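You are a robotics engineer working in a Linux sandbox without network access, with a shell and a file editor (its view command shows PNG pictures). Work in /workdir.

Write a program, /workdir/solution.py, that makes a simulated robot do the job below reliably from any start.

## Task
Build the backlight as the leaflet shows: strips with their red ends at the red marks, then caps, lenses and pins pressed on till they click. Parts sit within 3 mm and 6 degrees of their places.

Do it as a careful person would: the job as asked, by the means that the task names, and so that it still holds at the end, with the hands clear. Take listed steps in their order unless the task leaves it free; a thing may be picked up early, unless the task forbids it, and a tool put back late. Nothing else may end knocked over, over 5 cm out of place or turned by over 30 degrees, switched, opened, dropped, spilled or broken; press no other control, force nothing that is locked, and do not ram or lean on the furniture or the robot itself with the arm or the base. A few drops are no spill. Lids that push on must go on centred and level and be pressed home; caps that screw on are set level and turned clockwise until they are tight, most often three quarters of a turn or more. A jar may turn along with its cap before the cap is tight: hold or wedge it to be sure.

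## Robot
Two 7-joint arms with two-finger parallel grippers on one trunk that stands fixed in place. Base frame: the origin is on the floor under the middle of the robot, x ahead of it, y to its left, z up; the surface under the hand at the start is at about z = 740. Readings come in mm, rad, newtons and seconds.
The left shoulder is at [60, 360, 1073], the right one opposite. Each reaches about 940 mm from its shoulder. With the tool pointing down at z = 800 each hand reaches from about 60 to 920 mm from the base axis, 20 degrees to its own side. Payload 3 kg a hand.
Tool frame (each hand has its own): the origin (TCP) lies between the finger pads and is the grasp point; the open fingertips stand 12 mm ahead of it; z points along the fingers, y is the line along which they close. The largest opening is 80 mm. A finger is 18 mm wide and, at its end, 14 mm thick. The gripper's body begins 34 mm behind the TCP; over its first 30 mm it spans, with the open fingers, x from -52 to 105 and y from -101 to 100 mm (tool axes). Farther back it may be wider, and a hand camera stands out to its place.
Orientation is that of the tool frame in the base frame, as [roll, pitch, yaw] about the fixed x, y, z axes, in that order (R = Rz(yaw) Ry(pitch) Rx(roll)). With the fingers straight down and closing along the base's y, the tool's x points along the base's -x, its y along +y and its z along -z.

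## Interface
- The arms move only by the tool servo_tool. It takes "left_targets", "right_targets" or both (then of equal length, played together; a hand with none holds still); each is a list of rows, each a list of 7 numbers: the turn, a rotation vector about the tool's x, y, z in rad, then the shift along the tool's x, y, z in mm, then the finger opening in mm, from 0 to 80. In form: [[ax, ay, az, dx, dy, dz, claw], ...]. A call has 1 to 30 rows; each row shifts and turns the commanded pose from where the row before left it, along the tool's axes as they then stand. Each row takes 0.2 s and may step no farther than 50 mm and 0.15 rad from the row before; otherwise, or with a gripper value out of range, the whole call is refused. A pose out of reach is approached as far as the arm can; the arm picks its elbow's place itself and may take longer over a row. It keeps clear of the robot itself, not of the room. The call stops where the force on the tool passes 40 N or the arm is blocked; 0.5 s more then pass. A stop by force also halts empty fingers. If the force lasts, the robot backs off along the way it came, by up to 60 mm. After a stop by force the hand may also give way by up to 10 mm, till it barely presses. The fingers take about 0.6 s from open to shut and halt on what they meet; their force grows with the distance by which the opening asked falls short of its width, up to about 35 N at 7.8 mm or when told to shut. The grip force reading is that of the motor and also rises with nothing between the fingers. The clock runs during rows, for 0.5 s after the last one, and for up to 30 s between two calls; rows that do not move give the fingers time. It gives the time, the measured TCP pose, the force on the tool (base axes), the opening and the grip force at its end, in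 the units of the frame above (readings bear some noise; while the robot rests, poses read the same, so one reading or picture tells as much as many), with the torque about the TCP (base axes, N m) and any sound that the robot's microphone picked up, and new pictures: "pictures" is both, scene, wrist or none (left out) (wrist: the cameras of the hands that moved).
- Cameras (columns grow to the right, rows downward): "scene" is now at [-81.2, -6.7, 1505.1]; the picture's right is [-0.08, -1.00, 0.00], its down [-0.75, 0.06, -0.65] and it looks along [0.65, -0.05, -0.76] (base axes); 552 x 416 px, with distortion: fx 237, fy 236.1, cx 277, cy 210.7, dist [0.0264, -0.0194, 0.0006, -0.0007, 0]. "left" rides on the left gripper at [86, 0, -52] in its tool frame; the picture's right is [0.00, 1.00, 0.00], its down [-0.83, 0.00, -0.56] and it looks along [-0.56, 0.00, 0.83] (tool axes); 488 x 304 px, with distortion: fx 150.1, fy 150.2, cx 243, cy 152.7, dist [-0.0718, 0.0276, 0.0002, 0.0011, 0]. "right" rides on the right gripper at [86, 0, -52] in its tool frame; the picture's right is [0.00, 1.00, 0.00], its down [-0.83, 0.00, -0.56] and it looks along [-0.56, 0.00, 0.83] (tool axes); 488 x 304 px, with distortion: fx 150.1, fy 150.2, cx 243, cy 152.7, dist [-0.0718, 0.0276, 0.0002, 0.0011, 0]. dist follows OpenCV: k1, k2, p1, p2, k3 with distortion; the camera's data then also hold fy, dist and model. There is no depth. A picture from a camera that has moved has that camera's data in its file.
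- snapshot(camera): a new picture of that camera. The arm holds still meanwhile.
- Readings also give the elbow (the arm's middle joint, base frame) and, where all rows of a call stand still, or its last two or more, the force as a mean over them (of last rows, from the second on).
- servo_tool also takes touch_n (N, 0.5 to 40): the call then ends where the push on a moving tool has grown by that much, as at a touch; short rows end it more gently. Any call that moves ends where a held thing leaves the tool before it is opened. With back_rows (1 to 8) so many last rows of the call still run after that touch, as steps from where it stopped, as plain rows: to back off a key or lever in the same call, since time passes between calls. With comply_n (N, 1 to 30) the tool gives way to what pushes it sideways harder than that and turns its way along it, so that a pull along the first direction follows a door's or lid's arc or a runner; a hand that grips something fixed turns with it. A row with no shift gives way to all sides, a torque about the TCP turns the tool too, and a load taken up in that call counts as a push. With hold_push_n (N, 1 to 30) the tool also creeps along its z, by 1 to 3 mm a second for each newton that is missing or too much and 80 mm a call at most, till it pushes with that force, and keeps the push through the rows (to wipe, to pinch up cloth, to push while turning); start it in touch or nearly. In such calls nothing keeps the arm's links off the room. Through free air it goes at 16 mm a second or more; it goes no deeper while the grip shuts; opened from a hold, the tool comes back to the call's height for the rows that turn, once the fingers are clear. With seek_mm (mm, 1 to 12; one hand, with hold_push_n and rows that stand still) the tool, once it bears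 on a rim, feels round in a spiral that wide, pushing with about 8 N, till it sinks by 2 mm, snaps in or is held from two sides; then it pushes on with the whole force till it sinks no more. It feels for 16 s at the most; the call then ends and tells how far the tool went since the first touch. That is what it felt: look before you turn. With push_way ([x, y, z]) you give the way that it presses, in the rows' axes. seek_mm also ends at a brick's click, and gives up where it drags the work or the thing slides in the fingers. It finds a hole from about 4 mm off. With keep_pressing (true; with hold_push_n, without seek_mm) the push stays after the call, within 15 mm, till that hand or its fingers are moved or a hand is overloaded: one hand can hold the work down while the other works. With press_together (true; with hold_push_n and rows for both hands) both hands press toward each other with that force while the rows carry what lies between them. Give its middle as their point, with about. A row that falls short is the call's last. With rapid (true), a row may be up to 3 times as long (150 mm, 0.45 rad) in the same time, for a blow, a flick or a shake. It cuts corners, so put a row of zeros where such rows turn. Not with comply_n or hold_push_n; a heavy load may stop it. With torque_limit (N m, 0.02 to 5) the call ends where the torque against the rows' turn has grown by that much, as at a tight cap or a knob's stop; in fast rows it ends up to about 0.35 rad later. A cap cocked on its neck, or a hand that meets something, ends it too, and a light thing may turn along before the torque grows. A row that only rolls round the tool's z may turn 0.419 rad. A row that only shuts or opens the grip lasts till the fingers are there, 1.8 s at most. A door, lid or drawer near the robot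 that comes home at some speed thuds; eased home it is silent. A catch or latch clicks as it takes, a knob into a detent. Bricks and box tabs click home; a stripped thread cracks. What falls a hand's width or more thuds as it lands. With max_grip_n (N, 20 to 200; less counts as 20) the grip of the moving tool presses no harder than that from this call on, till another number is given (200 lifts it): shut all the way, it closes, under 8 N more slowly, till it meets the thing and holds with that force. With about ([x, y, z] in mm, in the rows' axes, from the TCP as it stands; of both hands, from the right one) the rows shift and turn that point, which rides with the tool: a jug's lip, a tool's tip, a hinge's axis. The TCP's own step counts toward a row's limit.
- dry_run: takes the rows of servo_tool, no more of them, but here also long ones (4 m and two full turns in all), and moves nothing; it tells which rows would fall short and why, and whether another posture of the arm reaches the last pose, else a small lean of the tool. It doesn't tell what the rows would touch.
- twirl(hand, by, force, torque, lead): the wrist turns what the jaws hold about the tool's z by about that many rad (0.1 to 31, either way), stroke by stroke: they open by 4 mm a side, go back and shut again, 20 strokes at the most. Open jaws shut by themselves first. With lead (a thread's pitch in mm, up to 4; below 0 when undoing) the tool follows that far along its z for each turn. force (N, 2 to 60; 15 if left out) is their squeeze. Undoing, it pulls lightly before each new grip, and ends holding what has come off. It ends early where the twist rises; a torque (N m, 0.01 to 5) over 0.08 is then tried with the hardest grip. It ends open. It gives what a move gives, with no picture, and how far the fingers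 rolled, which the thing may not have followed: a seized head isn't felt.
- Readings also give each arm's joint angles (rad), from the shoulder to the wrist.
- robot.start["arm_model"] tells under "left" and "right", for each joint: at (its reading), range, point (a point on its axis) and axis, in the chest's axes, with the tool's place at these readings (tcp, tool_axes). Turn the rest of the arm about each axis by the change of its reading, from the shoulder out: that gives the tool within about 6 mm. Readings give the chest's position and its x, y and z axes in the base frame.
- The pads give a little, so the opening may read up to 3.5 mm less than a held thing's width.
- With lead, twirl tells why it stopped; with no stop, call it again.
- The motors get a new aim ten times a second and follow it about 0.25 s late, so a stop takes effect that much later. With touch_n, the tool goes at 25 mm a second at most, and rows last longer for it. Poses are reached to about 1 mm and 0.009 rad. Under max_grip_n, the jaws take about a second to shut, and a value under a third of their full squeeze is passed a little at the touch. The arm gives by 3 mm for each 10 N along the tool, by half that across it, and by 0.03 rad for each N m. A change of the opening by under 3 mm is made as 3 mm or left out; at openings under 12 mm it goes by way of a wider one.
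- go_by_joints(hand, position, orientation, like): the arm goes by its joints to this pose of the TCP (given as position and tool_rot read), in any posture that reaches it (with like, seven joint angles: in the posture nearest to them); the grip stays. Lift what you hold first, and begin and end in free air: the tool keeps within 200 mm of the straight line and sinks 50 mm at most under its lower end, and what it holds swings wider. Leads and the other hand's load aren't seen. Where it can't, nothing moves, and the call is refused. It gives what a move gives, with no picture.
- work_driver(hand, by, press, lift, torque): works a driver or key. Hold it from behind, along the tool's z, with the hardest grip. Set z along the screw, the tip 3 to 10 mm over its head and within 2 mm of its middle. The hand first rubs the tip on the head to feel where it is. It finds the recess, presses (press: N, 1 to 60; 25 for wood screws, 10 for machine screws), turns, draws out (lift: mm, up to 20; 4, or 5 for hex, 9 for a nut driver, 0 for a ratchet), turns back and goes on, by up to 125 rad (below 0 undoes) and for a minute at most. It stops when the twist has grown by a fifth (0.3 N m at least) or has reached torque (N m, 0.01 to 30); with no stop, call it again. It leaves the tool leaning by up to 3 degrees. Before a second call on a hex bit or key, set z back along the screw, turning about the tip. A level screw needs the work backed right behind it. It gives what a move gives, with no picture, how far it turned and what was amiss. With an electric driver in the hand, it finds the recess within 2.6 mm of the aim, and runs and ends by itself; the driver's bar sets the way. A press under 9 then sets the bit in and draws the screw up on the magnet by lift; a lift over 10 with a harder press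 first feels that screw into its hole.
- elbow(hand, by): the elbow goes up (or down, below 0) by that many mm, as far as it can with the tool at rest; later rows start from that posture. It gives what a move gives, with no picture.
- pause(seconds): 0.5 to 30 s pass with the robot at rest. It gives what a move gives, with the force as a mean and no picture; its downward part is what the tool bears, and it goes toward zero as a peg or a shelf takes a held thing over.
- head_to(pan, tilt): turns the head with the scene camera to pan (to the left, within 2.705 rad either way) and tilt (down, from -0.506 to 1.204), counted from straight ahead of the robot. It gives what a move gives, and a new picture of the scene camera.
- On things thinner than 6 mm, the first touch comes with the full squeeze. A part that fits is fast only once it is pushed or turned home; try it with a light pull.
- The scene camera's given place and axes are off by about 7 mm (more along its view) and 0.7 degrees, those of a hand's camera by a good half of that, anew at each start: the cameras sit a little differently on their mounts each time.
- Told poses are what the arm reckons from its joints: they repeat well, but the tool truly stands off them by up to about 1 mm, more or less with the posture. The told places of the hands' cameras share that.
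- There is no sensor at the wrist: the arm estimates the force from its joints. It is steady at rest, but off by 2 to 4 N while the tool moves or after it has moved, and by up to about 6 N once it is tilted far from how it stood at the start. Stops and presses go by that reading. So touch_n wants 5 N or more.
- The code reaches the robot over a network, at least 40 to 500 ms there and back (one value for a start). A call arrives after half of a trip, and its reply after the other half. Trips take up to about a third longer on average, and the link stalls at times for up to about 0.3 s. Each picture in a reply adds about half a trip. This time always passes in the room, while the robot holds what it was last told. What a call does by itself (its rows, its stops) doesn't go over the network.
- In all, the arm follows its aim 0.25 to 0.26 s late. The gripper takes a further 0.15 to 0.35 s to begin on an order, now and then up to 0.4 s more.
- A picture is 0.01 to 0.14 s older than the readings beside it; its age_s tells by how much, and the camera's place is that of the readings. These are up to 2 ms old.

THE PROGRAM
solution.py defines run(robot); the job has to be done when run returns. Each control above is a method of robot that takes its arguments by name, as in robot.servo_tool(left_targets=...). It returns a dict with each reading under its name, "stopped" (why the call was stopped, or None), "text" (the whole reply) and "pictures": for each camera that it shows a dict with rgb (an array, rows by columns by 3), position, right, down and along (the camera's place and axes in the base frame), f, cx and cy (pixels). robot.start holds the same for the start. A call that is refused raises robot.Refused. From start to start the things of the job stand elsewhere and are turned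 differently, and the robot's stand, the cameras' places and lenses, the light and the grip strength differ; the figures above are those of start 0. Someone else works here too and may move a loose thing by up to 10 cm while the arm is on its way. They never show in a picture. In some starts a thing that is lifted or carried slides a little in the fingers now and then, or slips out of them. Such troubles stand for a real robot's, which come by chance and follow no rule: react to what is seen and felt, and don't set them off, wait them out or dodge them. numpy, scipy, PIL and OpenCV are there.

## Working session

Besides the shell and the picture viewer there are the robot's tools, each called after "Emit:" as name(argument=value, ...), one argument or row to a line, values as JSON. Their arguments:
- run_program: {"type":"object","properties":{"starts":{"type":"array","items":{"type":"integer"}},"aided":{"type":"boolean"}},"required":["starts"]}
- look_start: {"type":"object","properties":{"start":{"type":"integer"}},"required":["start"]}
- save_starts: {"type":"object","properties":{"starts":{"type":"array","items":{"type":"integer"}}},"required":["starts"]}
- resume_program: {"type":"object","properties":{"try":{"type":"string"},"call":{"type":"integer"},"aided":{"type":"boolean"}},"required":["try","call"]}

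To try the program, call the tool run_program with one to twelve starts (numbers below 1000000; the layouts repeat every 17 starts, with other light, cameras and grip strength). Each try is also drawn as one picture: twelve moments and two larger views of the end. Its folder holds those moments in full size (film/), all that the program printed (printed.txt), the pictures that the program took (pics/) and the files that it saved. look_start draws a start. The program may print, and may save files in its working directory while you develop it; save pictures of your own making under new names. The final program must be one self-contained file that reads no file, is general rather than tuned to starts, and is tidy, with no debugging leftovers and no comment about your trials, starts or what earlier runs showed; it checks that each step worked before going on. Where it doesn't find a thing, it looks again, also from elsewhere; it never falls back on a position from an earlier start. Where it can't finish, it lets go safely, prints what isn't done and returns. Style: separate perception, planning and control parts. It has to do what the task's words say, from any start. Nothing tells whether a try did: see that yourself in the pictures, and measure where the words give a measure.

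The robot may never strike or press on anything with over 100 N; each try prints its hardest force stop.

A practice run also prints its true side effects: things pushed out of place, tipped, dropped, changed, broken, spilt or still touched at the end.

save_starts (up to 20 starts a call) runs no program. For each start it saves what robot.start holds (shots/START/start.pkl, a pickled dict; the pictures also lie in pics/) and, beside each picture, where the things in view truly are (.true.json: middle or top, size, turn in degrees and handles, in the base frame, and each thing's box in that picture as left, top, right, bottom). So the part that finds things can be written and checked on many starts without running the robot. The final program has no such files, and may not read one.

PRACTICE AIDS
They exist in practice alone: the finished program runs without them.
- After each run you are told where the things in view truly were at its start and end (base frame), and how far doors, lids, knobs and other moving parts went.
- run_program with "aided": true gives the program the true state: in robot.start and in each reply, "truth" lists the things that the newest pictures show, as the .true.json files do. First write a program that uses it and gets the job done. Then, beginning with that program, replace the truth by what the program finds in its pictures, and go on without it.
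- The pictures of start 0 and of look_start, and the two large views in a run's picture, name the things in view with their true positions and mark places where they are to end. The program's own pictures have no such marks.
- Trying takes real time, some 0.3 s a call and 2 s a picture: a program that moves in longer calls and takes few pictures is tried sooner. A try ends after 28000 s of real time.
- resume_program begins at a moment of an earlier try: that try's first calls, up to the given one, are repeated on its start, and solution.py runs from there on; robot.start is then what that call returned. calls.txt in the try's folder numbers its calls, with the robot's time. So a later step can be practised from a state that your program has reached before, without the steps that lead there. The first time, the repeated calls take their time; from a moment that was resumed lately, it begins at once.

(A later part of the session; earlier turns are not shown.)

```bash
cd /workdir && cat src/b2_chassis.py src/b3_parts.py
```

```text
# =============================================================================
# Perception: the large things
# =============================================================================

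class Overview:
    """Several views merged into one plan of the workplace, at one height."""

    GRAIN = 4.0

    def __init__(self, views, height):
        self.points = grid(np.arange(200, 1100, self.GRAIN), np.arange(-800, 801, self.GRAIN), height)
        self.colours = [view.colours_at(view.project(self.points)) for view in views]
        self.weights = [view.sees(self.points) * unit(view.camera.origin - self.points)[..., 2] ** 4
                        for view in views]

    def votes(self, test):
        """From 1 where all views pass a colour test to -1 where none does; 0 where none sees."""
        return (sum(weight * np.where(test(colours), 1, -1) for colours, weight in zip(self.colours, self.weights))
                / (sum(self.weights) + 0.01))

    def covered_by(self, frame, half, margin=0.0):
        return (abs(frame.inverse()(self.points)[..., :2]) < vec(*half) + margin).all(-1)

    def best_match(self, votes, pattern, size, yaws):
        """Where a pattern agrees best with the votes: the score, 2 at most, and its x, y and yaw.

        pattern(x, y) gives the regions that should and that should not have votes.
        """
        steps = np.arange(-(size // self.GRAIN), size // self.GRAIN + 1) * self.GRAIN
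        best = (-np.inf,)
        for yaw in yaws:
            x, y, _ = np.moveaxis(grid(steps, steps) @ rotation(0, 0, yaw), -1, 0)
            inside, around = pattern(x, y)
            scores = cv2.filter2D(votes, -1, inside / inside.sum() - around / around.sum(),
                                  borderType=cv2.BORDER_CONSTANT)
            cell = np.unravel_index(scores.argmax(), scores.shape)
            best = max(best, (scores[cell], *self.points[cell][:2], yaw))
        return best

    def find_box(self, votes, half, table, least):
        def pattern(x, y):
            beyond = np.maximum(abs(x) - half[0], abs(y) - half[1])
            return beyond < -2, (beyond > 3) & (beyond < 14)

        score, x, y, yaw = self.best_match(votes, pattern, np.hypot(*half) + 20, np.arange(0, 180, 3) * DEG)
        return Frame.level((x, y, table), yaw) if score > least else None


def slid(frame):
    """Placement for fit_outline: a frame that slides, rises and turns about its z."""
    return lambda values, _view=None: frame @ Frame.level(values[:3], values[3])


def nudged(frame):
    """Placement for fit_outline: a frame that moves freely."""
    return lambda values, _view=None: frame @ Frame.nudge(values)


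def fit_level(views, outline_from, frame, spread, reaches):
    fit = fit_outline(views, outline_from, slid(frame), spread, reaches)
    return slid(frame)(fit.values), fit


def both_ways(frame):
    return [frame, frame @ Frame.level((0, 0, 0), np.pi)]


def balance_colours(views, table):
    """A first white balance, from the colour that fills most of the workplace."""
    points = grid(np.arange(350, 800, 10), np.arange(-600, 601, 10), table)
    colours = np.concatenate([view.colours(points) for view in views]) + 1
    greener = colours[colours[:, 0] < np.percentile(colours[:, 0] / colours[:, 1], 50) * colours[:, 1]]
    views[0].optics.gain = views[0].optics.gain * TABLE_COLOUR / np.median(greener, axis=0)


def top_edges(half, height, mix):
    """Outline of a box's top, for fit_outline."""
    outline = Outline.rectangle((-half[0], half[0]), (-half[1], half[1]), height, mix, spacing=8, trim=6)
    return lambda _eye: outline


def box_contour(half, height, mix):
    return lambda eye: Outline.silhouette([slab(half, height)], eye, mix, spacing=3)


rim_outline = top_edges(CHASSIS_HALF, WALL_HEIGHT, NOT_GREEN)
holder_outline = box_contour(HOLDER_HALF, TRAY_HEIGHT, NOT_GREEN + DARK)


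def over_the_wall(outline, eye):
    """Leaves out what the chassis' own walls hide."""
    shares = (WALL_HEIGHT - outline.points[:, 2:]) / (eye[2] - outline.points[:, 2:])
    crossing = outline.points + shares * (eye - outline.points)
    return outline.where((abs(crossing[:, :2]) < vec(*CHASSIS_HALF) - WALL_THICKNESS - 2).all(1))


def socket_outline(eye, x=0.0, y=0.0):
    body = np.vstack([ring(SOCKET_RADIUS, FLOOR_HEIGHT), ring(SOCKET_RADIUS, SOCKET_HEIGHT)]) + vec(x, y, 0)
    return Outline.join([Outline.silhouette([body], eye, DARK, spacing=2),
                         Outline.circle((x, y, SOCKET_HEIGHT), SOCKET_BORE, DARK, 12)])


def chassis_outline(eye, bare_rows=RIB_ROWS):
    """The red marks, the sockets and the far edges of the ribs that are still bare."""
    pieces = [socket_outline(eye, x, y) for x, y in SOCKETS]
    for y in RIB_ROWS:
        mark = Outline.rectangle(MARK_SPAN, (y - MARK_HALF_WIDTH, y + MARK_HALF_WIDTH), FLOOR_HEIGHT, RED)
        lid = RIB_HEIGHT if y in bare_rows else LAID_STRIP_HEIGHT + PLUG_HEIGHT
        hidden_from = -STRIP_HALF[0] - 1 - max(0.0, eye[0] + STRIP_HALF[0]) * (lid - FLOOR_HEIGHT) / (eye[2] - lid)
        pieces.append(mark.where(mark.points[:, 0] < hidden_from))
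    for y in bare_rows:
        for side in (-1, 1):
            edge = y + side * RIB_HALF_WIDTH
            if side * (edge - eye[1]) > 0:
                pieces.append(Outline.line((side * 110, edge, RIB_HEIGHT), (-side * 110, edge, RIB_HEIGHT),
                                           DARK, spacing=12))
    return over_the_wall(Outline.join(pieces), eye)


def find_chassis(views, table):
    """Searches the whole table for the chassis; returns its frame, or None."""
    overview = Overview(views, table + WALL_HEIGHT)
    frame = overview.find_box(overview.votes(is_neutral), CHASSIS_HALF, table, 1.0)
    if frame is None:
        return None
    frame, _ = fit_level(views, rim_outline, frame, (10, 10, 0.01, 0.05), (6, 4, 3))
    marks = grid(np.arange(MARK_SPAN[0] - 4, MARK_SPAN[1] + 9, 2), np.add.outer(RIB_ROWS, (-6, 0, 6)).ravel(),
                 FLOOR_HEIGHT)
    redness = [sum((view.colours(way(marks)) @ RED > 30).sum() for view in views) for way in both_ways(frame)]
    return both_ways(frame)[int(np.argmax(redness))] if max(redness) > 2 * min(redness) + 5 else None


def darkest_spot(view, point, scope=7.0):
    """Looks for a hole of the holder near a point; returns how much darker than the top it is, and its middle."""
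    steps = np.arange(-scope - 4, scope + 4.1, 0.5)
    points = point + grid(steps, steps)
    if not view.sees(point + ring(scope, 0, 8)).all():
        return 0.0, point
    light = cv2.GaussianBlur(view.colours_at(view.project(points)).mean(-1), (0, 0), 3)
    inner = np.s_[8:-8, 8:-8]
    cell = np.unravel_index(light[inner].argmin(), light[inner].shape)
    return 1 - light[inner][cell] / np.percentile(light, 30), points[inner][cell]


def find_hole(view, point):
    """The middle of the holder's hole near a point, or None."""
    darkness, spot = darkest_spot(view, point)
    if darkness < 0.25:
        return None
    rim = Outline.circle((0, 0, 0), HOLDER_BORE, DARK)
    return fit_level([view], lambda _eye: rim, Frame(spot), (1, 1, 0.01, 0.001), (2, 2))[0].origin


def find_furniture(views, table):
    """Finds the chassis, the leaflet and what the parts are supplied on; returns their frames by name."""
    found = {"chassis": find_chassis(views, table)}
    low, trays = Overview(views, table), Overview(views, table + TRAY_HEIGHT)
    elsewhere = ~trays.covered_by(found["chassis"], CHASSIS_HALF, 4) if found["chassis"] else 1
    green, wood = trays.votes(is_table), trays.votes(is_wood)

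    def lower_edge(x, y):
        along = abs(y) < LEAFLET_HALF_WIDTH
        beside = (abs(abs(y) - LEAFLET_HALF_WIDTH - 25) < 15) & (abs(x - 8) < 8)
        return along & (x > 3) & (x < 45), (along & (x < -4) & (x > -20)) | beside

    score, x, y, yaw = low.best_match(-low.votes(is_table) * elsewhere * (low.points[..., 0] > 700), lower_edge,
                                      LEAFLET_HALF_WIDTH + 50, np.arange(-44, 45, 2) * DEG)
    if score > 1.2:
        found["leaflet"] = Frame.level((x, y, table), yaw)
        elsewhere = elsewhere & ~trays.covered_by(found["leaflet"] @ Frame((200, 0, 0)), (200, LEAFLET_HALF_WIDTH), 20)
    found["holder"] = trays.find_box(np.maximum(trays.votes(is_black), -green - 1) * elsewhere, HOLDER_HALF, table, 1.0)
    found["board"] = trays.find_box(wood * elsewhere, BOARD_HALF, table, 1.3)
    if found["board"]:
        elsewhere = elsewhere & ~trays.covered_by(found["board"], BOARD_HALF, 6)
    found["rack"] = trays.find_box(np.where(elsewhere, (wood - green) / 2, -1), RACK_HALF, table, 0.7)
    for name, outline_from in (("holder", holder_outline), ("board", top_edges(BOARD_HALF, TRAY_HEIGHT, PALE)),
                               ("rack", top_edges(RACK_HALF, RACK_PLATE, NOT_GREEN))):
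        if found[name]:
            found[name], _ = fit_level(views, outline_from, found[name], (4, 4, 0.01, 0.04), (3, 2, 2))
    if found["holder"]:
        found["holder"] = max(both_ways(found["holder"]), key=lambda way: sum(
            darkest_spot(view, hole)[0] ** 2 for view in views for hole in way(HOLDER_HOLES)))
    return {name: frame for name, frame in found.items() if frame}


def calibrate(views, chassis):
    """Learns a camera's mount error and colour cast from its views of the bare chassis.

    Returns the chassis' frame as that arm sees it, or None if the views don't agree.
    """
    optics = views[0].optics

    def place(values, view):
        return (view.camera @ Frame.nudge(values[4:]).inverse() @ view.told.inverse()
                @ slid(chassis)(values))

    spread = (8, 8, 0.05, 0.03, 5, 5, 5, 0.01, 0.01, 0.01)
    rough = fit_outline(views, rim_outline, place, spread, (14, 10, 6, 4, 3))
    fine = fit_outline(views, chassis_outline, place, spread, (4, 3, 2, 2, 2), rough.values)
    if fine.support < 0.6:
        return None
    optics.mount, optics.calibrated = Frame.nudge(fine.values[4:]), True
    chassis = slid(chassis)(fine.values)
    floor = chassis(grid(range(-120, 121, 10), (-36, -24, 24, 36), FLOOR_HEIGHT))
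    white = np.concatenate([view.colours(floor) for view in views])
    white = white[((white / optics.gain).max(1) < 250) & (white.min(1) > 120)]
    if len(white):
        optics.gain = optics.gain / np.median(white / white[:, 1:2], axis=0)
    return chassis


def strip_outline(_eye=None):
    x, y = STRIP_HALF
    return Outline.join(
        [Outline.line((-side * 130, -side * y, 0), (side * 130, -side * y, 0), ANY, 8) for side in (1, -1)]
        + [Outline.circle((x, 0, 0), HOLE_RADIUS, DARK, 8) for x in STRIP_HOLES]
        + [Outline.circle((x, 0, DIODE_HEIGHT), DIODE_RADIUS, YELLOW, 12) for x in DIODES]
        + [Outline.rectangle(PLUG_SPAN, (-PLUG_HALF_WIDTH, PLUG_HALF_WIDTH), PLUG_HEIGHT, RED, 4)])


def fit_strip(views, frame, spread=(6, 6, 6, 0.05, 0.03, 0.03)):
    """Refines a strip's frame; returns None if no strip is there."""
    fit = fit_outline(views, strip_outline, nudged(frame), spread, (5, 3, 2, 2))
    return frame @ Frame.nudge(fit.values) if fit.support > 0.6 and fit.count > 25 else None


def find_strips(views, table):
    """Finds strips by a red plug with three yellow diodes in line."""
    yaws = np.arange(0, 360, 0.5) * DEG
    probes = np.array([[(x + dx, 0, DIODE_HEIGHT) for dx in (0, -9, 9)] for x in DIODES]) - PLUG
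    fan = np.stack([probes @ rotation(0, 0, yaw).T for yaw in yaws])
    plugs = [(view, ray) for view in views for ray, pixels in view.blobs(is_red, view.rays) if pixels > 5]
    strips = []
    for view, ray in sorted(plugs, key=lambda plug: plug[1][2]):
        guesses = np.array([view.at_height(ray, table + height + PLUG_HEIGHT) for height in range(2, 24, 3)])
        if any(apart(guess, strip(PLUG)) < 12 for guess in guesses for strip in strips):
            continue
        points = (guesses[:, None, None, None] + fan).reshape(-1, 3, 3)
        yellow = np.array([other.colours_at(other.project(points)) @ YELLOW for other in views])
        seen = np.array([other.sees(points[:, 0]) for other in views])
        contrast = (seen * (yellow[..., 0] - yellow[..., 1:].max(-1))).max(0).clip(0, 50)
        scores = contrast.reshape(len(guesses), len(yaws), len(DIODES)).sum(-1)
        index, turn = np.unravel_index(scores.argmax(), scores.shape)
        strip = scores.max() > 45 and fit_strip(views, Frame.level(guesses[index], yaws[turn]) @ Frame(-PLUG))
        if strip and all(apart(strip.origin, other.origin) > 12 for other in strips):
            strips.append(strip)
    return strips


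# =============================================================================
# Perception: the small parts
# =============================================================================

@functools.lru_cache
def surface(kind):
    """Dense points on a part, with their normals and albedos."""
    points, normals, albedos = [], [], []
    for (r0, z0, _), (r1, z1, albedo) in zip(kind.profile, kind.profile[1:]):
        length = np.hypot(r1 - r0, z1 - z0)
        for share in np.arange(0.15, length, 0.3) / length:
            radius = r0 + share * (r1 - r0)
            spokes = ring(1, 0, int(radius * 21) + 4)
            points.append(radius * spokes + (z0 + share * (z1 - z0)) * UP)
            normals.append((spokes * (z1 - z0) - (r1 - r0) * UP) / length)
            albedos.append(np.full(len(spokes), albedo))
    return np.vstack(points), np.vstack(normals), np.concatenate(albedos)


@dataclass
class Sighting:
    """A part as matched in one view: the ray to its centre and how well its picture is explained."""
    part: Part
    eye: np.ndarray
    gain: float
    quality: float

    @property
    def ray(self):
        return unit(self.part.centre - self.eye)


class Patch:
    """A small square of a view, redrawn as if the camera faced it, in which parts are matched."""

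    GRAIN = 0.5
    STAMP = 42

    def __init__(self, view, part, scope):
        centre, self.eye = part.centre, view.camera.origin
        ahead = unit(centre - self.eye)
        right = unit(np.cross(view.camera.axes[:, 1], ahead))
        self.frame = Frame(centre, np.stack([right, np.cross(ahead, right), ahead], -1))
        self.distance = np.linalg.norm(centre - self.eye)
        self.blur = 0.8 * self.distance / view.focal[0] / self.GRAIN
        self.scope = round(scope / self.GRAIN)
        steps = np.arange(-self.scope - 2 * self.STAMP, self.scope + 2 * self.STAMP + 1) * self.GRAIN
        points = self.frame(grid(steps, steps))
        rgb = view.colours_at(view.project(points))
        inner = np.s_[self.STAMP:-self.STAMP, self.STAMP:-self.STAMP]
        background = cv2.medianBlur(rgb.clip(0, 255).astype(np.uint8), 2 * self.STAMP + 1)[inner]
        # A cap is told by its hue, so what a shadow could do to the background counts for less.
        shadow = unit(np.median(background, axis=(0, 1)))
        self.metric = np.float32(np.eye(3) - (0.7 if part.kind is CAP else 0) * np.outer(shadow, shadow))
        self.background = background @ self.metric
        self.difference = rgb[inner] @ self.metric - self.background
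        self.seen = view.sees(points[inner]).astype(np.float32)

    def draw(self, part):
        """How a part in the middle of the patch would cover it, and how light it would be."""
        points, normals, albedos = surface(part.kind)
        turn = part.frame.axes
        local = points @ (turn.T @ self.frame.axes)
        cells = np.round(local[:, :2] / (1 + local[:, 2:] / self.distance) / self.GRAIN).astype(int) + self.STAMP
        order = np.argsort(-local[:, 2])
        order = order[((cells >= 0) & (cells <= 2 * self.STAMP)).all(1)[order]]
        cover, light = np.zeros((2, 2 * self.STAMP + 1, 2 * self.STAMP + 1), np.float32)
        shades = albedos * np.interp(normals @ turn[2], (-1, 0, 1), (0.1, part.kind.side_light, 1))
        light[cells[order, 1], cells[order, 0]] = shades[order]
        cover[cells[order, 1], cells[order, 0]] = 1
        return [cv2.GaussianBlur(layer, (0, 0), self.blur) for layer in (cover, light)]

    def match(self, part):
        """Slides a part's picture over the patch to where it explains most of what differs from the background."""
        def slide(image, stamp):
            return cv2.matchTemplate(image * self.seen, stamp, cv2.TM_CCORR)

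        cover, light = self.draw(part)
        colour = np.float32(part.kind.colour) @ self.metric
        agreement = slide(self.difference @ colour, light) + slide(self.background @ colour, light * cover)
        energy = slide(np.float32(colour @ colour), light ** 2) + 1e-3
        hiding = (2 * slide((self.difference * self.background).sum(-1), cover)
                  + slide((self.background ** 2).sum(-1), cover ** 2))
        brightness = (agreement / energy).clip(*part.kind.brightness)
        gains = 2 * brightness * agreement - brightness ** 2 * energy - hiding
        row, column = (index + 1 for index in np.unravel_index(gains[1:-1, 1:-1].argmax(), gains[1:-1, 1:-1].shape))
        shift = [index - self.scope + np.clip((a - c) / min(2 * (a - 2 * b + c), -1e-6), -1, 1)
                 for index, (a, b, c) in ((column, gains[row, column - 1:column + 2]),
                                          (row, gains[row - 1:row + 2, column]))]
        around = cv2.dilate((light > 0.1).astype(np.float32), np.ones((7, 7), np.uint8))
        window = np.s_[row:row + len(cover), column:column + len(cover)]
        total = ((self.difference[window] ** 2).sum(-1) * self.seen[window] * around).sum()
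        shown = (self.seen[window] * light).sum() / light.sum()
        centre = self.frame(vec(*shift, 0) * self.GRAIN)
        return Sighting(replace(part, centre=centre), self.eye, gains[row, column] * self.GRAIN ** 2,
                        gains[row, column] / (total + 1) * (shown > 0.6))


def attitudes(kind):
    """The ways in which a part may rest on a level surface."""
    standing = [(0.0, 0.0)] if kind is PIN else [(0.0, 0.0), (0.0, np.pi)]
    return standing + [(yaw, np.pi / 2) for yaw in np.arange(0, 360, 20) * DEG]


def identify(views, guess, scope):
    """Finds the kind and attitude that best explain what all the views show near a guess.

    Returns a sighting for each view.
    """
    patches = [Patch(view, guess, scope) for view in views]

    def best_of(trials):
        return max(([patch.match(trial) for patch in patches] for trial in trials),
                   key=lambda sightings: sum(sighting.gain for sighting in sightings))

    kinds = [CAP] if guess.kind is CAP else [LENS, PIN]
    best = best_of(Part(kind, guess.centre, *attitude) for kind in kinds for attitude in attitudes(kind))
    if best[0].part.tilt == np.pi / 2:
        for name, step in (("yaw", 6), ("tilt", 15), ("yaw", 3), ("tilt", 5), ("yaw", 1.5)):
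            part = best[0].part
            best = best_of(replace(part, **{name: getattr(part, name) + k * step * DEG}) for k in (0, -1, 1, -2, 2))
    return best


def triangulate(sightings, height, doubt):
    """The point nearest to all the rays, given that it lies about that high."""
    normal, moment = np.outer(UP, UP) / doubt ** 2, UP * height / doubt ** 2
    for sighting in sightings:
        across = np.eye(3) - np.outer(sighting.ray, sighting.ray)
        weight = (250 / np.linalg.norm(sighting.part.centre - sighting.eye)) ** 2
        normal, moment = normal + weight * across, moment + weight * across @ sighting.eye
    return np.linalg.solve(normal, moment)


def strip_in_hand(view, hold):
    """Where a strip lies in the tool's frame, even if it has slid or swung between the pads, or None."""
    spread, best = (3, 1, 1.5, 0.02, 0.03, 0.01), (0.7, None)
    for shift, swing in itertools.product((0, -7, 7), vec(0, -4, 4, -9, 9, -15, 15) * DEG):
        guess = Frame((shift, 0, 0), rotation(0, swing, 0)) @ hold
        fit = fit_outline([view.of_load], strip_outline, nudged(view.tool @ guess), spread, (5, 3, 2, 2))
        if fit.support > best[0] and fit.count > 25:
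            best = (fit.support, guess @ Frame.nudge(fit.values))
        if best[0] > 0.82:
            break
    return best[1]
```

```bash
cd /workdir && cat src/b4_scene.py src/c1_reach.py src/c2_relief.py
```

```text
# =============================================================================
# Perception: what is known to be where
# =============================================================================

class Relief:
    """The height of some things on the table, on a grid of 1 mm."""

    CORNER, SIZE = vec(100, -900), (1100, 1800)

    def __init__(self, table, pieces):
        """Each convex piece counts as high as its highest point."""
        self.heights = np.full(self.SIZE[::-1], table, np.float32)
        self.widened = {}
        for points in sorted(pieces, key=lambda piece: piece[:, 2].max()):
            hull = cv2.convexHull(np.round(points[:, :2] - self.CORNER).astype(np.int32))
            cv2.fillConvexPoly(self.heights, hull, max(table, float(points[:, 2].max())))

    def under(self, points, room=0):
        """The greatest height within room of each point."""
        if room not in self.widened:
            disc = cv2.getStructuringElement(cv2.MORPH_ELLIPSE if room < 8 else cv2.MORPH_RECT, (2 * room + 1,) * 2)
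            self.widened[room] = cv2.dilate(self.heights, disc)
        cells = np.clip(np.round(points[..., :2] - self.CORNER), 0, vec(*self.SIZE) - 1).astype(int)
        return self.widened[room][cells[..., 1], cells[..., 0]]

    def clears(self, points, room, headroom):
        return bool((points[:, 2] - self.under(points, room)).min() >= headroom)


@dataclass(eq=False)
class Seat:
    """A place in the chassis for a strip (kind None) or a part: where its origin belongs."""
    kind: Kind
    point: np.ndarray
    filled: bool = False

    def __str__(self):
        return f"{self.kind.name if self.kind else 'strip'} at ({self.point[0]:.0f}, {self.point[1]:.0f})"


class Scene:
    """The things on the table as last seen, and which seats are filled."""

    def __init__(self):
        self.table = NOMINAL_TABLE
        self.furniture, self.strips, self.parts = {}, [], []
        self.bare_table = self.table_edge = None
        self.seats = (
            [Seat(None, vec(0, y, LAID_STRIP_HEIGHT)) for y in RIB_ROWS]
            + [Seat(kind, vec(x, y, LAID_STRIP_HEIGHT + kind.half_height))
               for kind, xs in ((CAP, STRIP_HOLES), (LENS, DIODES)) for y in RIB_ROWS for x in xs]
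            + [Seat(PIN, vec(x, y, SOCKET_HEIGHT + PIN.half_height)) for x, y in SOCKETS])

    @property
    def chassis(self):
        return self.furniture["chassis"]

    def open_seats(self, kind):
        return [seat for seat in self.seats if seat.kind is kind and not seat.filled]

    def loose(self, kind):
        return self.strips if kind is None else [part for part in self.parts if part.kind is kind]

    def free_holes(self):
        holes = self.furniture["holder"](HOLDER_HOLES) if "holder" in self.furniture else []
        return [hole for hole in holes if all(apart(hole, part.centre) > 12 for part in self.parts)]

    def forget(self, thing):
        self.strips = [strip for strip in self.strips if strip is not thing]
        self.parts = [part for part in self.parts if part is not thing]

    def pieces(self, without=None, parts=True):
        things = [(frame, PIECES[name]) for name, frame in self.furniture.items()]
        things += [(self.chassis @ Frame(seat.point), seat.kind.pieces if seat.kind else STRIP_PIECES)
                   for seat in self.seats if seat.filled]
        things += [(strip, STRIP_PIECES) for strip in self.strips if strip is not without]
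        things += [(part.frame, part.kind.pieces) for part in self.parts if parts and part is not without]
        return [frame(piece) for frame, pieces in things for piece in pieces]

    def ground(self):
        """What parts may rest on."""
        return Relief(self.table, self.pieces(parts=False))

    def survey(self, views):
        """Takes stock of everything from views that cover the table."""
        self.furniture.update(find_furniture(views, self.table))
        if "chassis" not in self.furniture:
            return
        if not any(seat.kind and seat.filled for seat in self.seats):
            self.sort_strips(find_strips(views, self.table))
        overview = Overview(views, self.table)
        green = cv2.medianBlur((overview.votes(is_table) > 0).astype(np.uint8), 7)
        inland = cv2.erode(green, np.ones((21, 21), np.uint8), borderValue=0) > 0
        self.bare_table = overview.points[::10, ::10][inland[::10, ::10]]
        self.table_edge = cv2.convexHull(overview.points[inland][:, :2].astype(np.float32))
        self.parts = self.find_parts(views)

    def sort_strips(self, strips):
        """Tells the loose strips from those that still lie where they were laid."""
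        laid = [seat for seat in self.seats if seat.kind is None and seat.filled]
        self.strips = [strip for strip in strips if all(self.strip_error(strip, seat) > 4.5 for seat in laid)]
        for seat in laid:
            seat.filled = any(self.strip_error(strip, seat) <= 4.5 for strip in strips)

    def strip_error(self, strip, seat):
        """How far a strip's holes are from the feet of a seat's studs."""
        holes = np.array([(x, 0, 0) for x in STRIP_HOLES])
        return abs(strip(holes) - self.chassis(seat.point + holes)).max()

    def buried(self, strip):
        """Whether some other loose strip lies over a strip's place."""
        others = [other(piece) for other in self.strips if other is not strip for piece in STRIP_PIECES]
        face = strip(grid(np.arange(-STRIP_HALF[0], STRIP_HALF[0], 3), (-STRIP_HALF[1], 0, STRIP_HALF[1])))
        return bool((Relief(self.table, others).under(face) > face[..., 2] + 0.5).any())

    def over_chassis(self, points):
        return (abs(self.chassis.inverse()(points)[..., :2]) < CHASSIS_HALF).all(-1)

    def inland(self, point):
        """How far a point lies from the table's edge."""
        return cv2.pointPolygonTest(self.table_edge, point[:2].tolist(), True) + 40

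    def spots(self, view, ground):
        """Guesses at the blue and the pale parts in one view."""
        leaflet = [self.furniture["leaflet"](piece * (1, 1.1, 1)) for piece in PIECES["leaflet"]
                   if "leaflet" in self.furniture]
        pale = [self.chassis(slab(CHASSIS_HALF, WALL_HEIGHT))] + [
            strip(slab(vec(*STRIP_HALF) + 3, PLUG_HEIGHT)) for strip in self.strips]
        rays = view.rays
        heights = self.table + vec(0.5, 5, 10, 15, 19, 25, 60, 120, 190, 250)
        samples = np.array([view.at_height(rays, height) for height in heights if height < view.camera.origin[2]])
        free = view.sees(samples[0], border=1)
        for kind, test, screens in ((CAP, is_blue, leaflet), (LENS, is_pale, leaflet + pale)):
            screened = (Relief(self.table, screens).under(samples, 2) > samples[..., 2]).any(0)
            for ray, pixels in view.blobs(test, rays, free & ~screened):
                path = view.at_height(ray, self.table + np.arange(40.0, 3, -1)[:, None])
                centre = path[np.argmax(path[:, 2] <= ground.under(path) + 5.5)]
                area = pixels * (np.linalg.norm(centre - view.camera.origin) / view.focal[0]) ** 2
                if pixels > 3 and 35 < area < 1500 and self.inland(centre) > 5:
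                    yield Part(kind, centre)

    def review(self, view, centre, radius):
        """Brings the loose parts round a point up to date."""
        def covered(part):
            return apart(part.centre, centre) < radius and view.sees(part.centre + ring(12, 0, 6)).all()

        found = self.find_parts([view], covered)
        self.parts = found + [part for part in self.parts if not covered(part)
                              and not any(self.shows_same(view, new, part) for new in found)]

    def find_parts(self, views, wanted=lambda guess: True):
        """The loose parts that the views show, each as told by the view that shows it best."""
        ground = self.ground()
        guesses = [(view, guess) for view in views for guess in self.spots(view, ground) if wanted(guess)]
        guesses.sort(key=lambda pair: np.sum((pair[0].camera.origin - pair[1].centre) ** 2 * (3, 3, 1)))
        known = [Part(seat.kind, self.chassis(seat.point)) for seat in self.seats if seat.kind and seat.filled]
        parts = []
        for view, guess in guesses:
            if not any(self.shows_same(view, guess, other) for other in known + parts):
                sighting, = identify([view], guess, 7)
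                part = self.settle([sighting], ground)
                if sighting.quality > 0.45 and not any(self.shows_same(view, part, other) for other in known + parts):
                    parts.append(part)
        return parts

    @staticmethod
    def shows_same(view, part, other):
        offset = np.cross(other.centre - part.centre, unit(part.centre - view.camera.origin))
        return (part.kind is CAP) == (other.kind is CAP) and np.linalg.norm(offset) < other.kind.radius + 6

    def settle(self, sightings, ground):
        """The part that the sightings show, at the height that suits what it rests on."""
        part = sightings[0].part
        centre = triangulate(sightings, part.centre[2], 5.0)
        supports = np.unique(ground.under(centre + np.vstack([ring(3, 0, 8), ring(0, 0, 1)])))
        height = min(supports + part.clearance, key=lambda z: abs(z - centre[2]))
        crossing = min(a.ray @ b.ray for a in sightings for b in sightings) < np.cos(20 * DEG)
        return replace(part, centre=triangulate(sightings, height, 5.0 if crossing and abs(height - centre[2]) > 3 else 0.6))

    def chassis_features(self, eye):
        """The outline of all that is fixed in the chassis by now."""
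        laid = [seat.point for seat in self.seats if seat.kind is None and seat.filled]
        covers = [seat.point for seat in self.seats if seat.kind and seat.filled]
        bare_rows = [y for y in RIB_ROWS if all(point[1] != y for point in laid)]
        strip, rim = strip_outline(), rim_outline(eye)
        steep = unit(eye - rim.points)[:, 2] > 0.5
        outline = Outline.join([chassis_outline(eye, bare_rows), rim.where(steep)]
                               + [over_the_wall(replace(strip, points=strip.points + point), eye) for point in laid])
        for point in covers:
            outline = outline.where(np.linalg.norm((outline.points - point)[:, :2], axis=1) > 7)
        return outline

    def track_chassis(self, view):
        """Follows the chassis as it creeps; returns its frame as this view shows it, or None if it is gone."""
        fits = []
        for shift in ((0, 0, 0), (5, 0, 0), (-5, 0, 0), (0, 5, 0), (0, -5, 0)):
            fits.append(fit_level([view], self.chassis_features, self.chassis @ Frame(shift), (2, 2, 0.7, 0.01),
                                  (6, 4, 2, 2)))
            if fits[-1][1].support > 0.8:
                break
        frame, fit = max(fits, key=lambda pair: pair[1].support)
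        if fit.support < 0.48 or fit.count < 25:
            return None
        self.furniture["chassis"] = Frame.level((*frame.origin[:2], self.table), frame.yaw)
        return frame

    def shows_filled(self, view, seat):
        """Whether a seat is seen to hold its part, or None if the view can't tell."""
        if seat.kind is None:
            strip = fit_strip([view], self.chassis @ Frame(seat.point), (2, 2, 3, 0.02, 0.03, 0.01))
            return strip is not None and self.strip_error(strip, seat) < 3
        top = self.chassis(seat.point + seat.kind.half_height * UP)
        if not view.sees(top + ring(12, 0, 6)).all():
            return None
        if seat.kind is CAP:
            return is_blue(view.colours(top + ring(2.5, 0, 8))).mean() > 0.7
        if seat.kind is PIN:
            return is_pale(view.colours(top + ring(4.5, 0, 12))).mean() > 0.5
        diode = self.chassis(seat.point + (DIODE_HEIGHT - LENS.half_height) * UP)
        return is_yellow(view.colours(diode + ring(1.2, 0, 8))).mean() < 0.3


# =============================================================================
# Planning
# =============================================================================

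class Reach:
    """An arm's kinematics with the elbow up, as far as planning needs them."""

    UPPER_ARM, FOREARM, FOREARM_KINK = 326.6, 392.8, 12.1 * DEG
    WRIST_TO_TCP, WRIST_OFFSET = 207.0, 88.0
    SPAN = (270.0, 711.0)
    ROLL = (-3.45, 1.88)

    def __init__(self, start, side):
        self.mirror = 1 if side == "left" else -1
        self.shoulder = vec(*start["chest position"]) + start["arm_model"][side]["point"][0]

    def outward(self, point):
        return bearing(point - self.shoulder)

    def swivel(self, tool, elbow):
        """How far the elbow has swung away from its highest place."""
        arm = unit(tool.origin - self.WRIST_TO_TCP * tool.axis - self.shoulder)
        aside = unit(np.cross(UP, arm))
        return abs(np.arctan2((elbow - self.shoulder) @ aside, (elbow - self.shoulder) @ np.cross(arm, aside)))

    def wound(self, point, yaw):
        """The winding of a yaw that the wrist can have at that point."""
        middle = self.outward(point) + self.mirror * sum(self.ROLL) / 2
        return middle + wrap(yaw - middle)

    def within(self, pose, farthest, nearest=0.0):
        """The pose moved toward the shoulder or away from it until it lies between those radii."""
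        radius = apart(pose.position, self.shoulder)
        return pose.moved((np.clip(radius, nearest, farthest) - radius) * heading(self.outward(pose.position)))

    def strain(self, pose, slack=0.0):
        """0 for an easy pose, rising toward the arm's limits, and infinite beyond them.

        The limits keep a margin, which a slack of 1 uses up.
        """
        tool = pose.frame
        flange = tool.origin - self.WRIST_TO_TCP * tool.axis - self.shoulder
        forearm = unit(flange)
        for _ in range(4):
            offset = unit(forearm - (forearm @ tool.axis) * tool.axis)
            wrist = flange - self.WRIST_OFFSET * offset
            span = np.linalg.norm(wrist)
            sag = np.arccos(np.clip((self.FOREARM ** 2 + span ** 2 - self.UPPER_ARM ** 2)
                                    / (2 * self.FOREARM * span), -1, 1))
            pitch = np.arcsin(wrist[2] / span) - sag - self.FOREARM_KINK
            forearm = np.cos(pitch) * heading(bearing(wrist)) + np.sin(pitch) * UP
        bend = np.arccos(forearm @ tool.axis)
        twist = abs(wrap(np.arctan2(offset @ np.cross(UP, heading(bearing(wrist))), offset @ heading(bearing(wrist)))))
        winding = pose.yaw - bearing(wrist)
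        roll = self.mirror * (winding + wrap(np.arctan2(-offset @ tool.axes[:, 1], -offset @ tool.axes[:, 0]) - winding))
        if not (self.SPAN[0] - 10 * slack < span < self.SPAN[1] + 7 * slack
                and self.ROLL[0] - 0.15 * slack < roll < self.ROLL[1] + 0.15 * slack
                and bend > (12 - 4 * slack) * DEG and twist < (82 + 6 * slack) * DEG):
            return np.inf
        return (max(0, span - 670) / 40) ** 2 + max(0, 30 * DEG - bend) / (10 * DEG) + max(0, twist - 1.0) / 0.3


def skin(low, high, spacing):
    """Points on the surface of a box."""
    axes = [np.linspace(a, b, int(np.ceil((b - a) / spacing)) + 1) for a, b in zip(low, high)]
    points = np.stack(np.meshgrid(*axes), -1).reshape(-1, 3)
    return points[((points == low) | (points == high)).any(1)]


@functools.lru_cache
def finger_points(opening):
    return np.vstack([skin(low, high, 2.0 if high[2] > 0 else 4.0) for low, high in finger_boxes(opening)])


BODY_POINTS = np.vstack(
    [skin(*PALM_BOX, 7.0), skin((-52, -22, -70), (-32, 22, -44.5), 6.0)]
    + [np.linspace((x, -23, z), (x, 23, z), 8) for a, b in zip(CAMERA_PROFILE, CAMERA_PROFILE[1:])
       for x, z in np.linspace(a, b, 6)]
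    + [ring(62, z, 24) for z in range(-100, -300, -20)])


def tip_height(grip, lean):
    """How far the lowest corner of the fingertips lies above a point of the tool."""
    return (grip[2] - FINGER_TIP) * np.cos(lean) + grip[0] * np.sin(lean) - FINGER_HALF_WIDTH * abs(np.sin(lean))


def pad_margin(points):
    """How far inside the pads' rim points of the tool lie."""
    return np.minimum(FINGER_HALF_WIDTH - abs(points[:, 0]), FINGER_TIP - points[:, 2])


def crowding(relief, pose, opening, width=None):
    """0 where the gripper has plenty of room, more where it has less, infinite where it would touch.

    With width, the fingers must also be free to shut that far.
    """
    tool = pose.frame
    if relief.clears(tool(BODY_POINTS), 7, 2.0) and (
            width is None or relief.clears(tool(finger_points(width + 2)), 0, 0.4)):
        fingers = tool(finger_points(opening))
        for penalty, room in ((0.0, 5), (1.0, 3), (2.5, 2), (5.0, 1)):
            if relief.clears(fingers, room, 0.4):
                return penalty
    return np.inf


def cheapest(candidates, further_cost):
    """The best of some (cost, item) pairs, where further_cost(item) is slow and never negative."""
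    best = (np.inf, None)
    for cost, item in sorted(candidates, key=lambda pair: pair[0]):
        if cost >= best[0]:
            break
        best = min(best, (cost + further_cost(item), item), key=lambda pair: pair[0])
    return best
```

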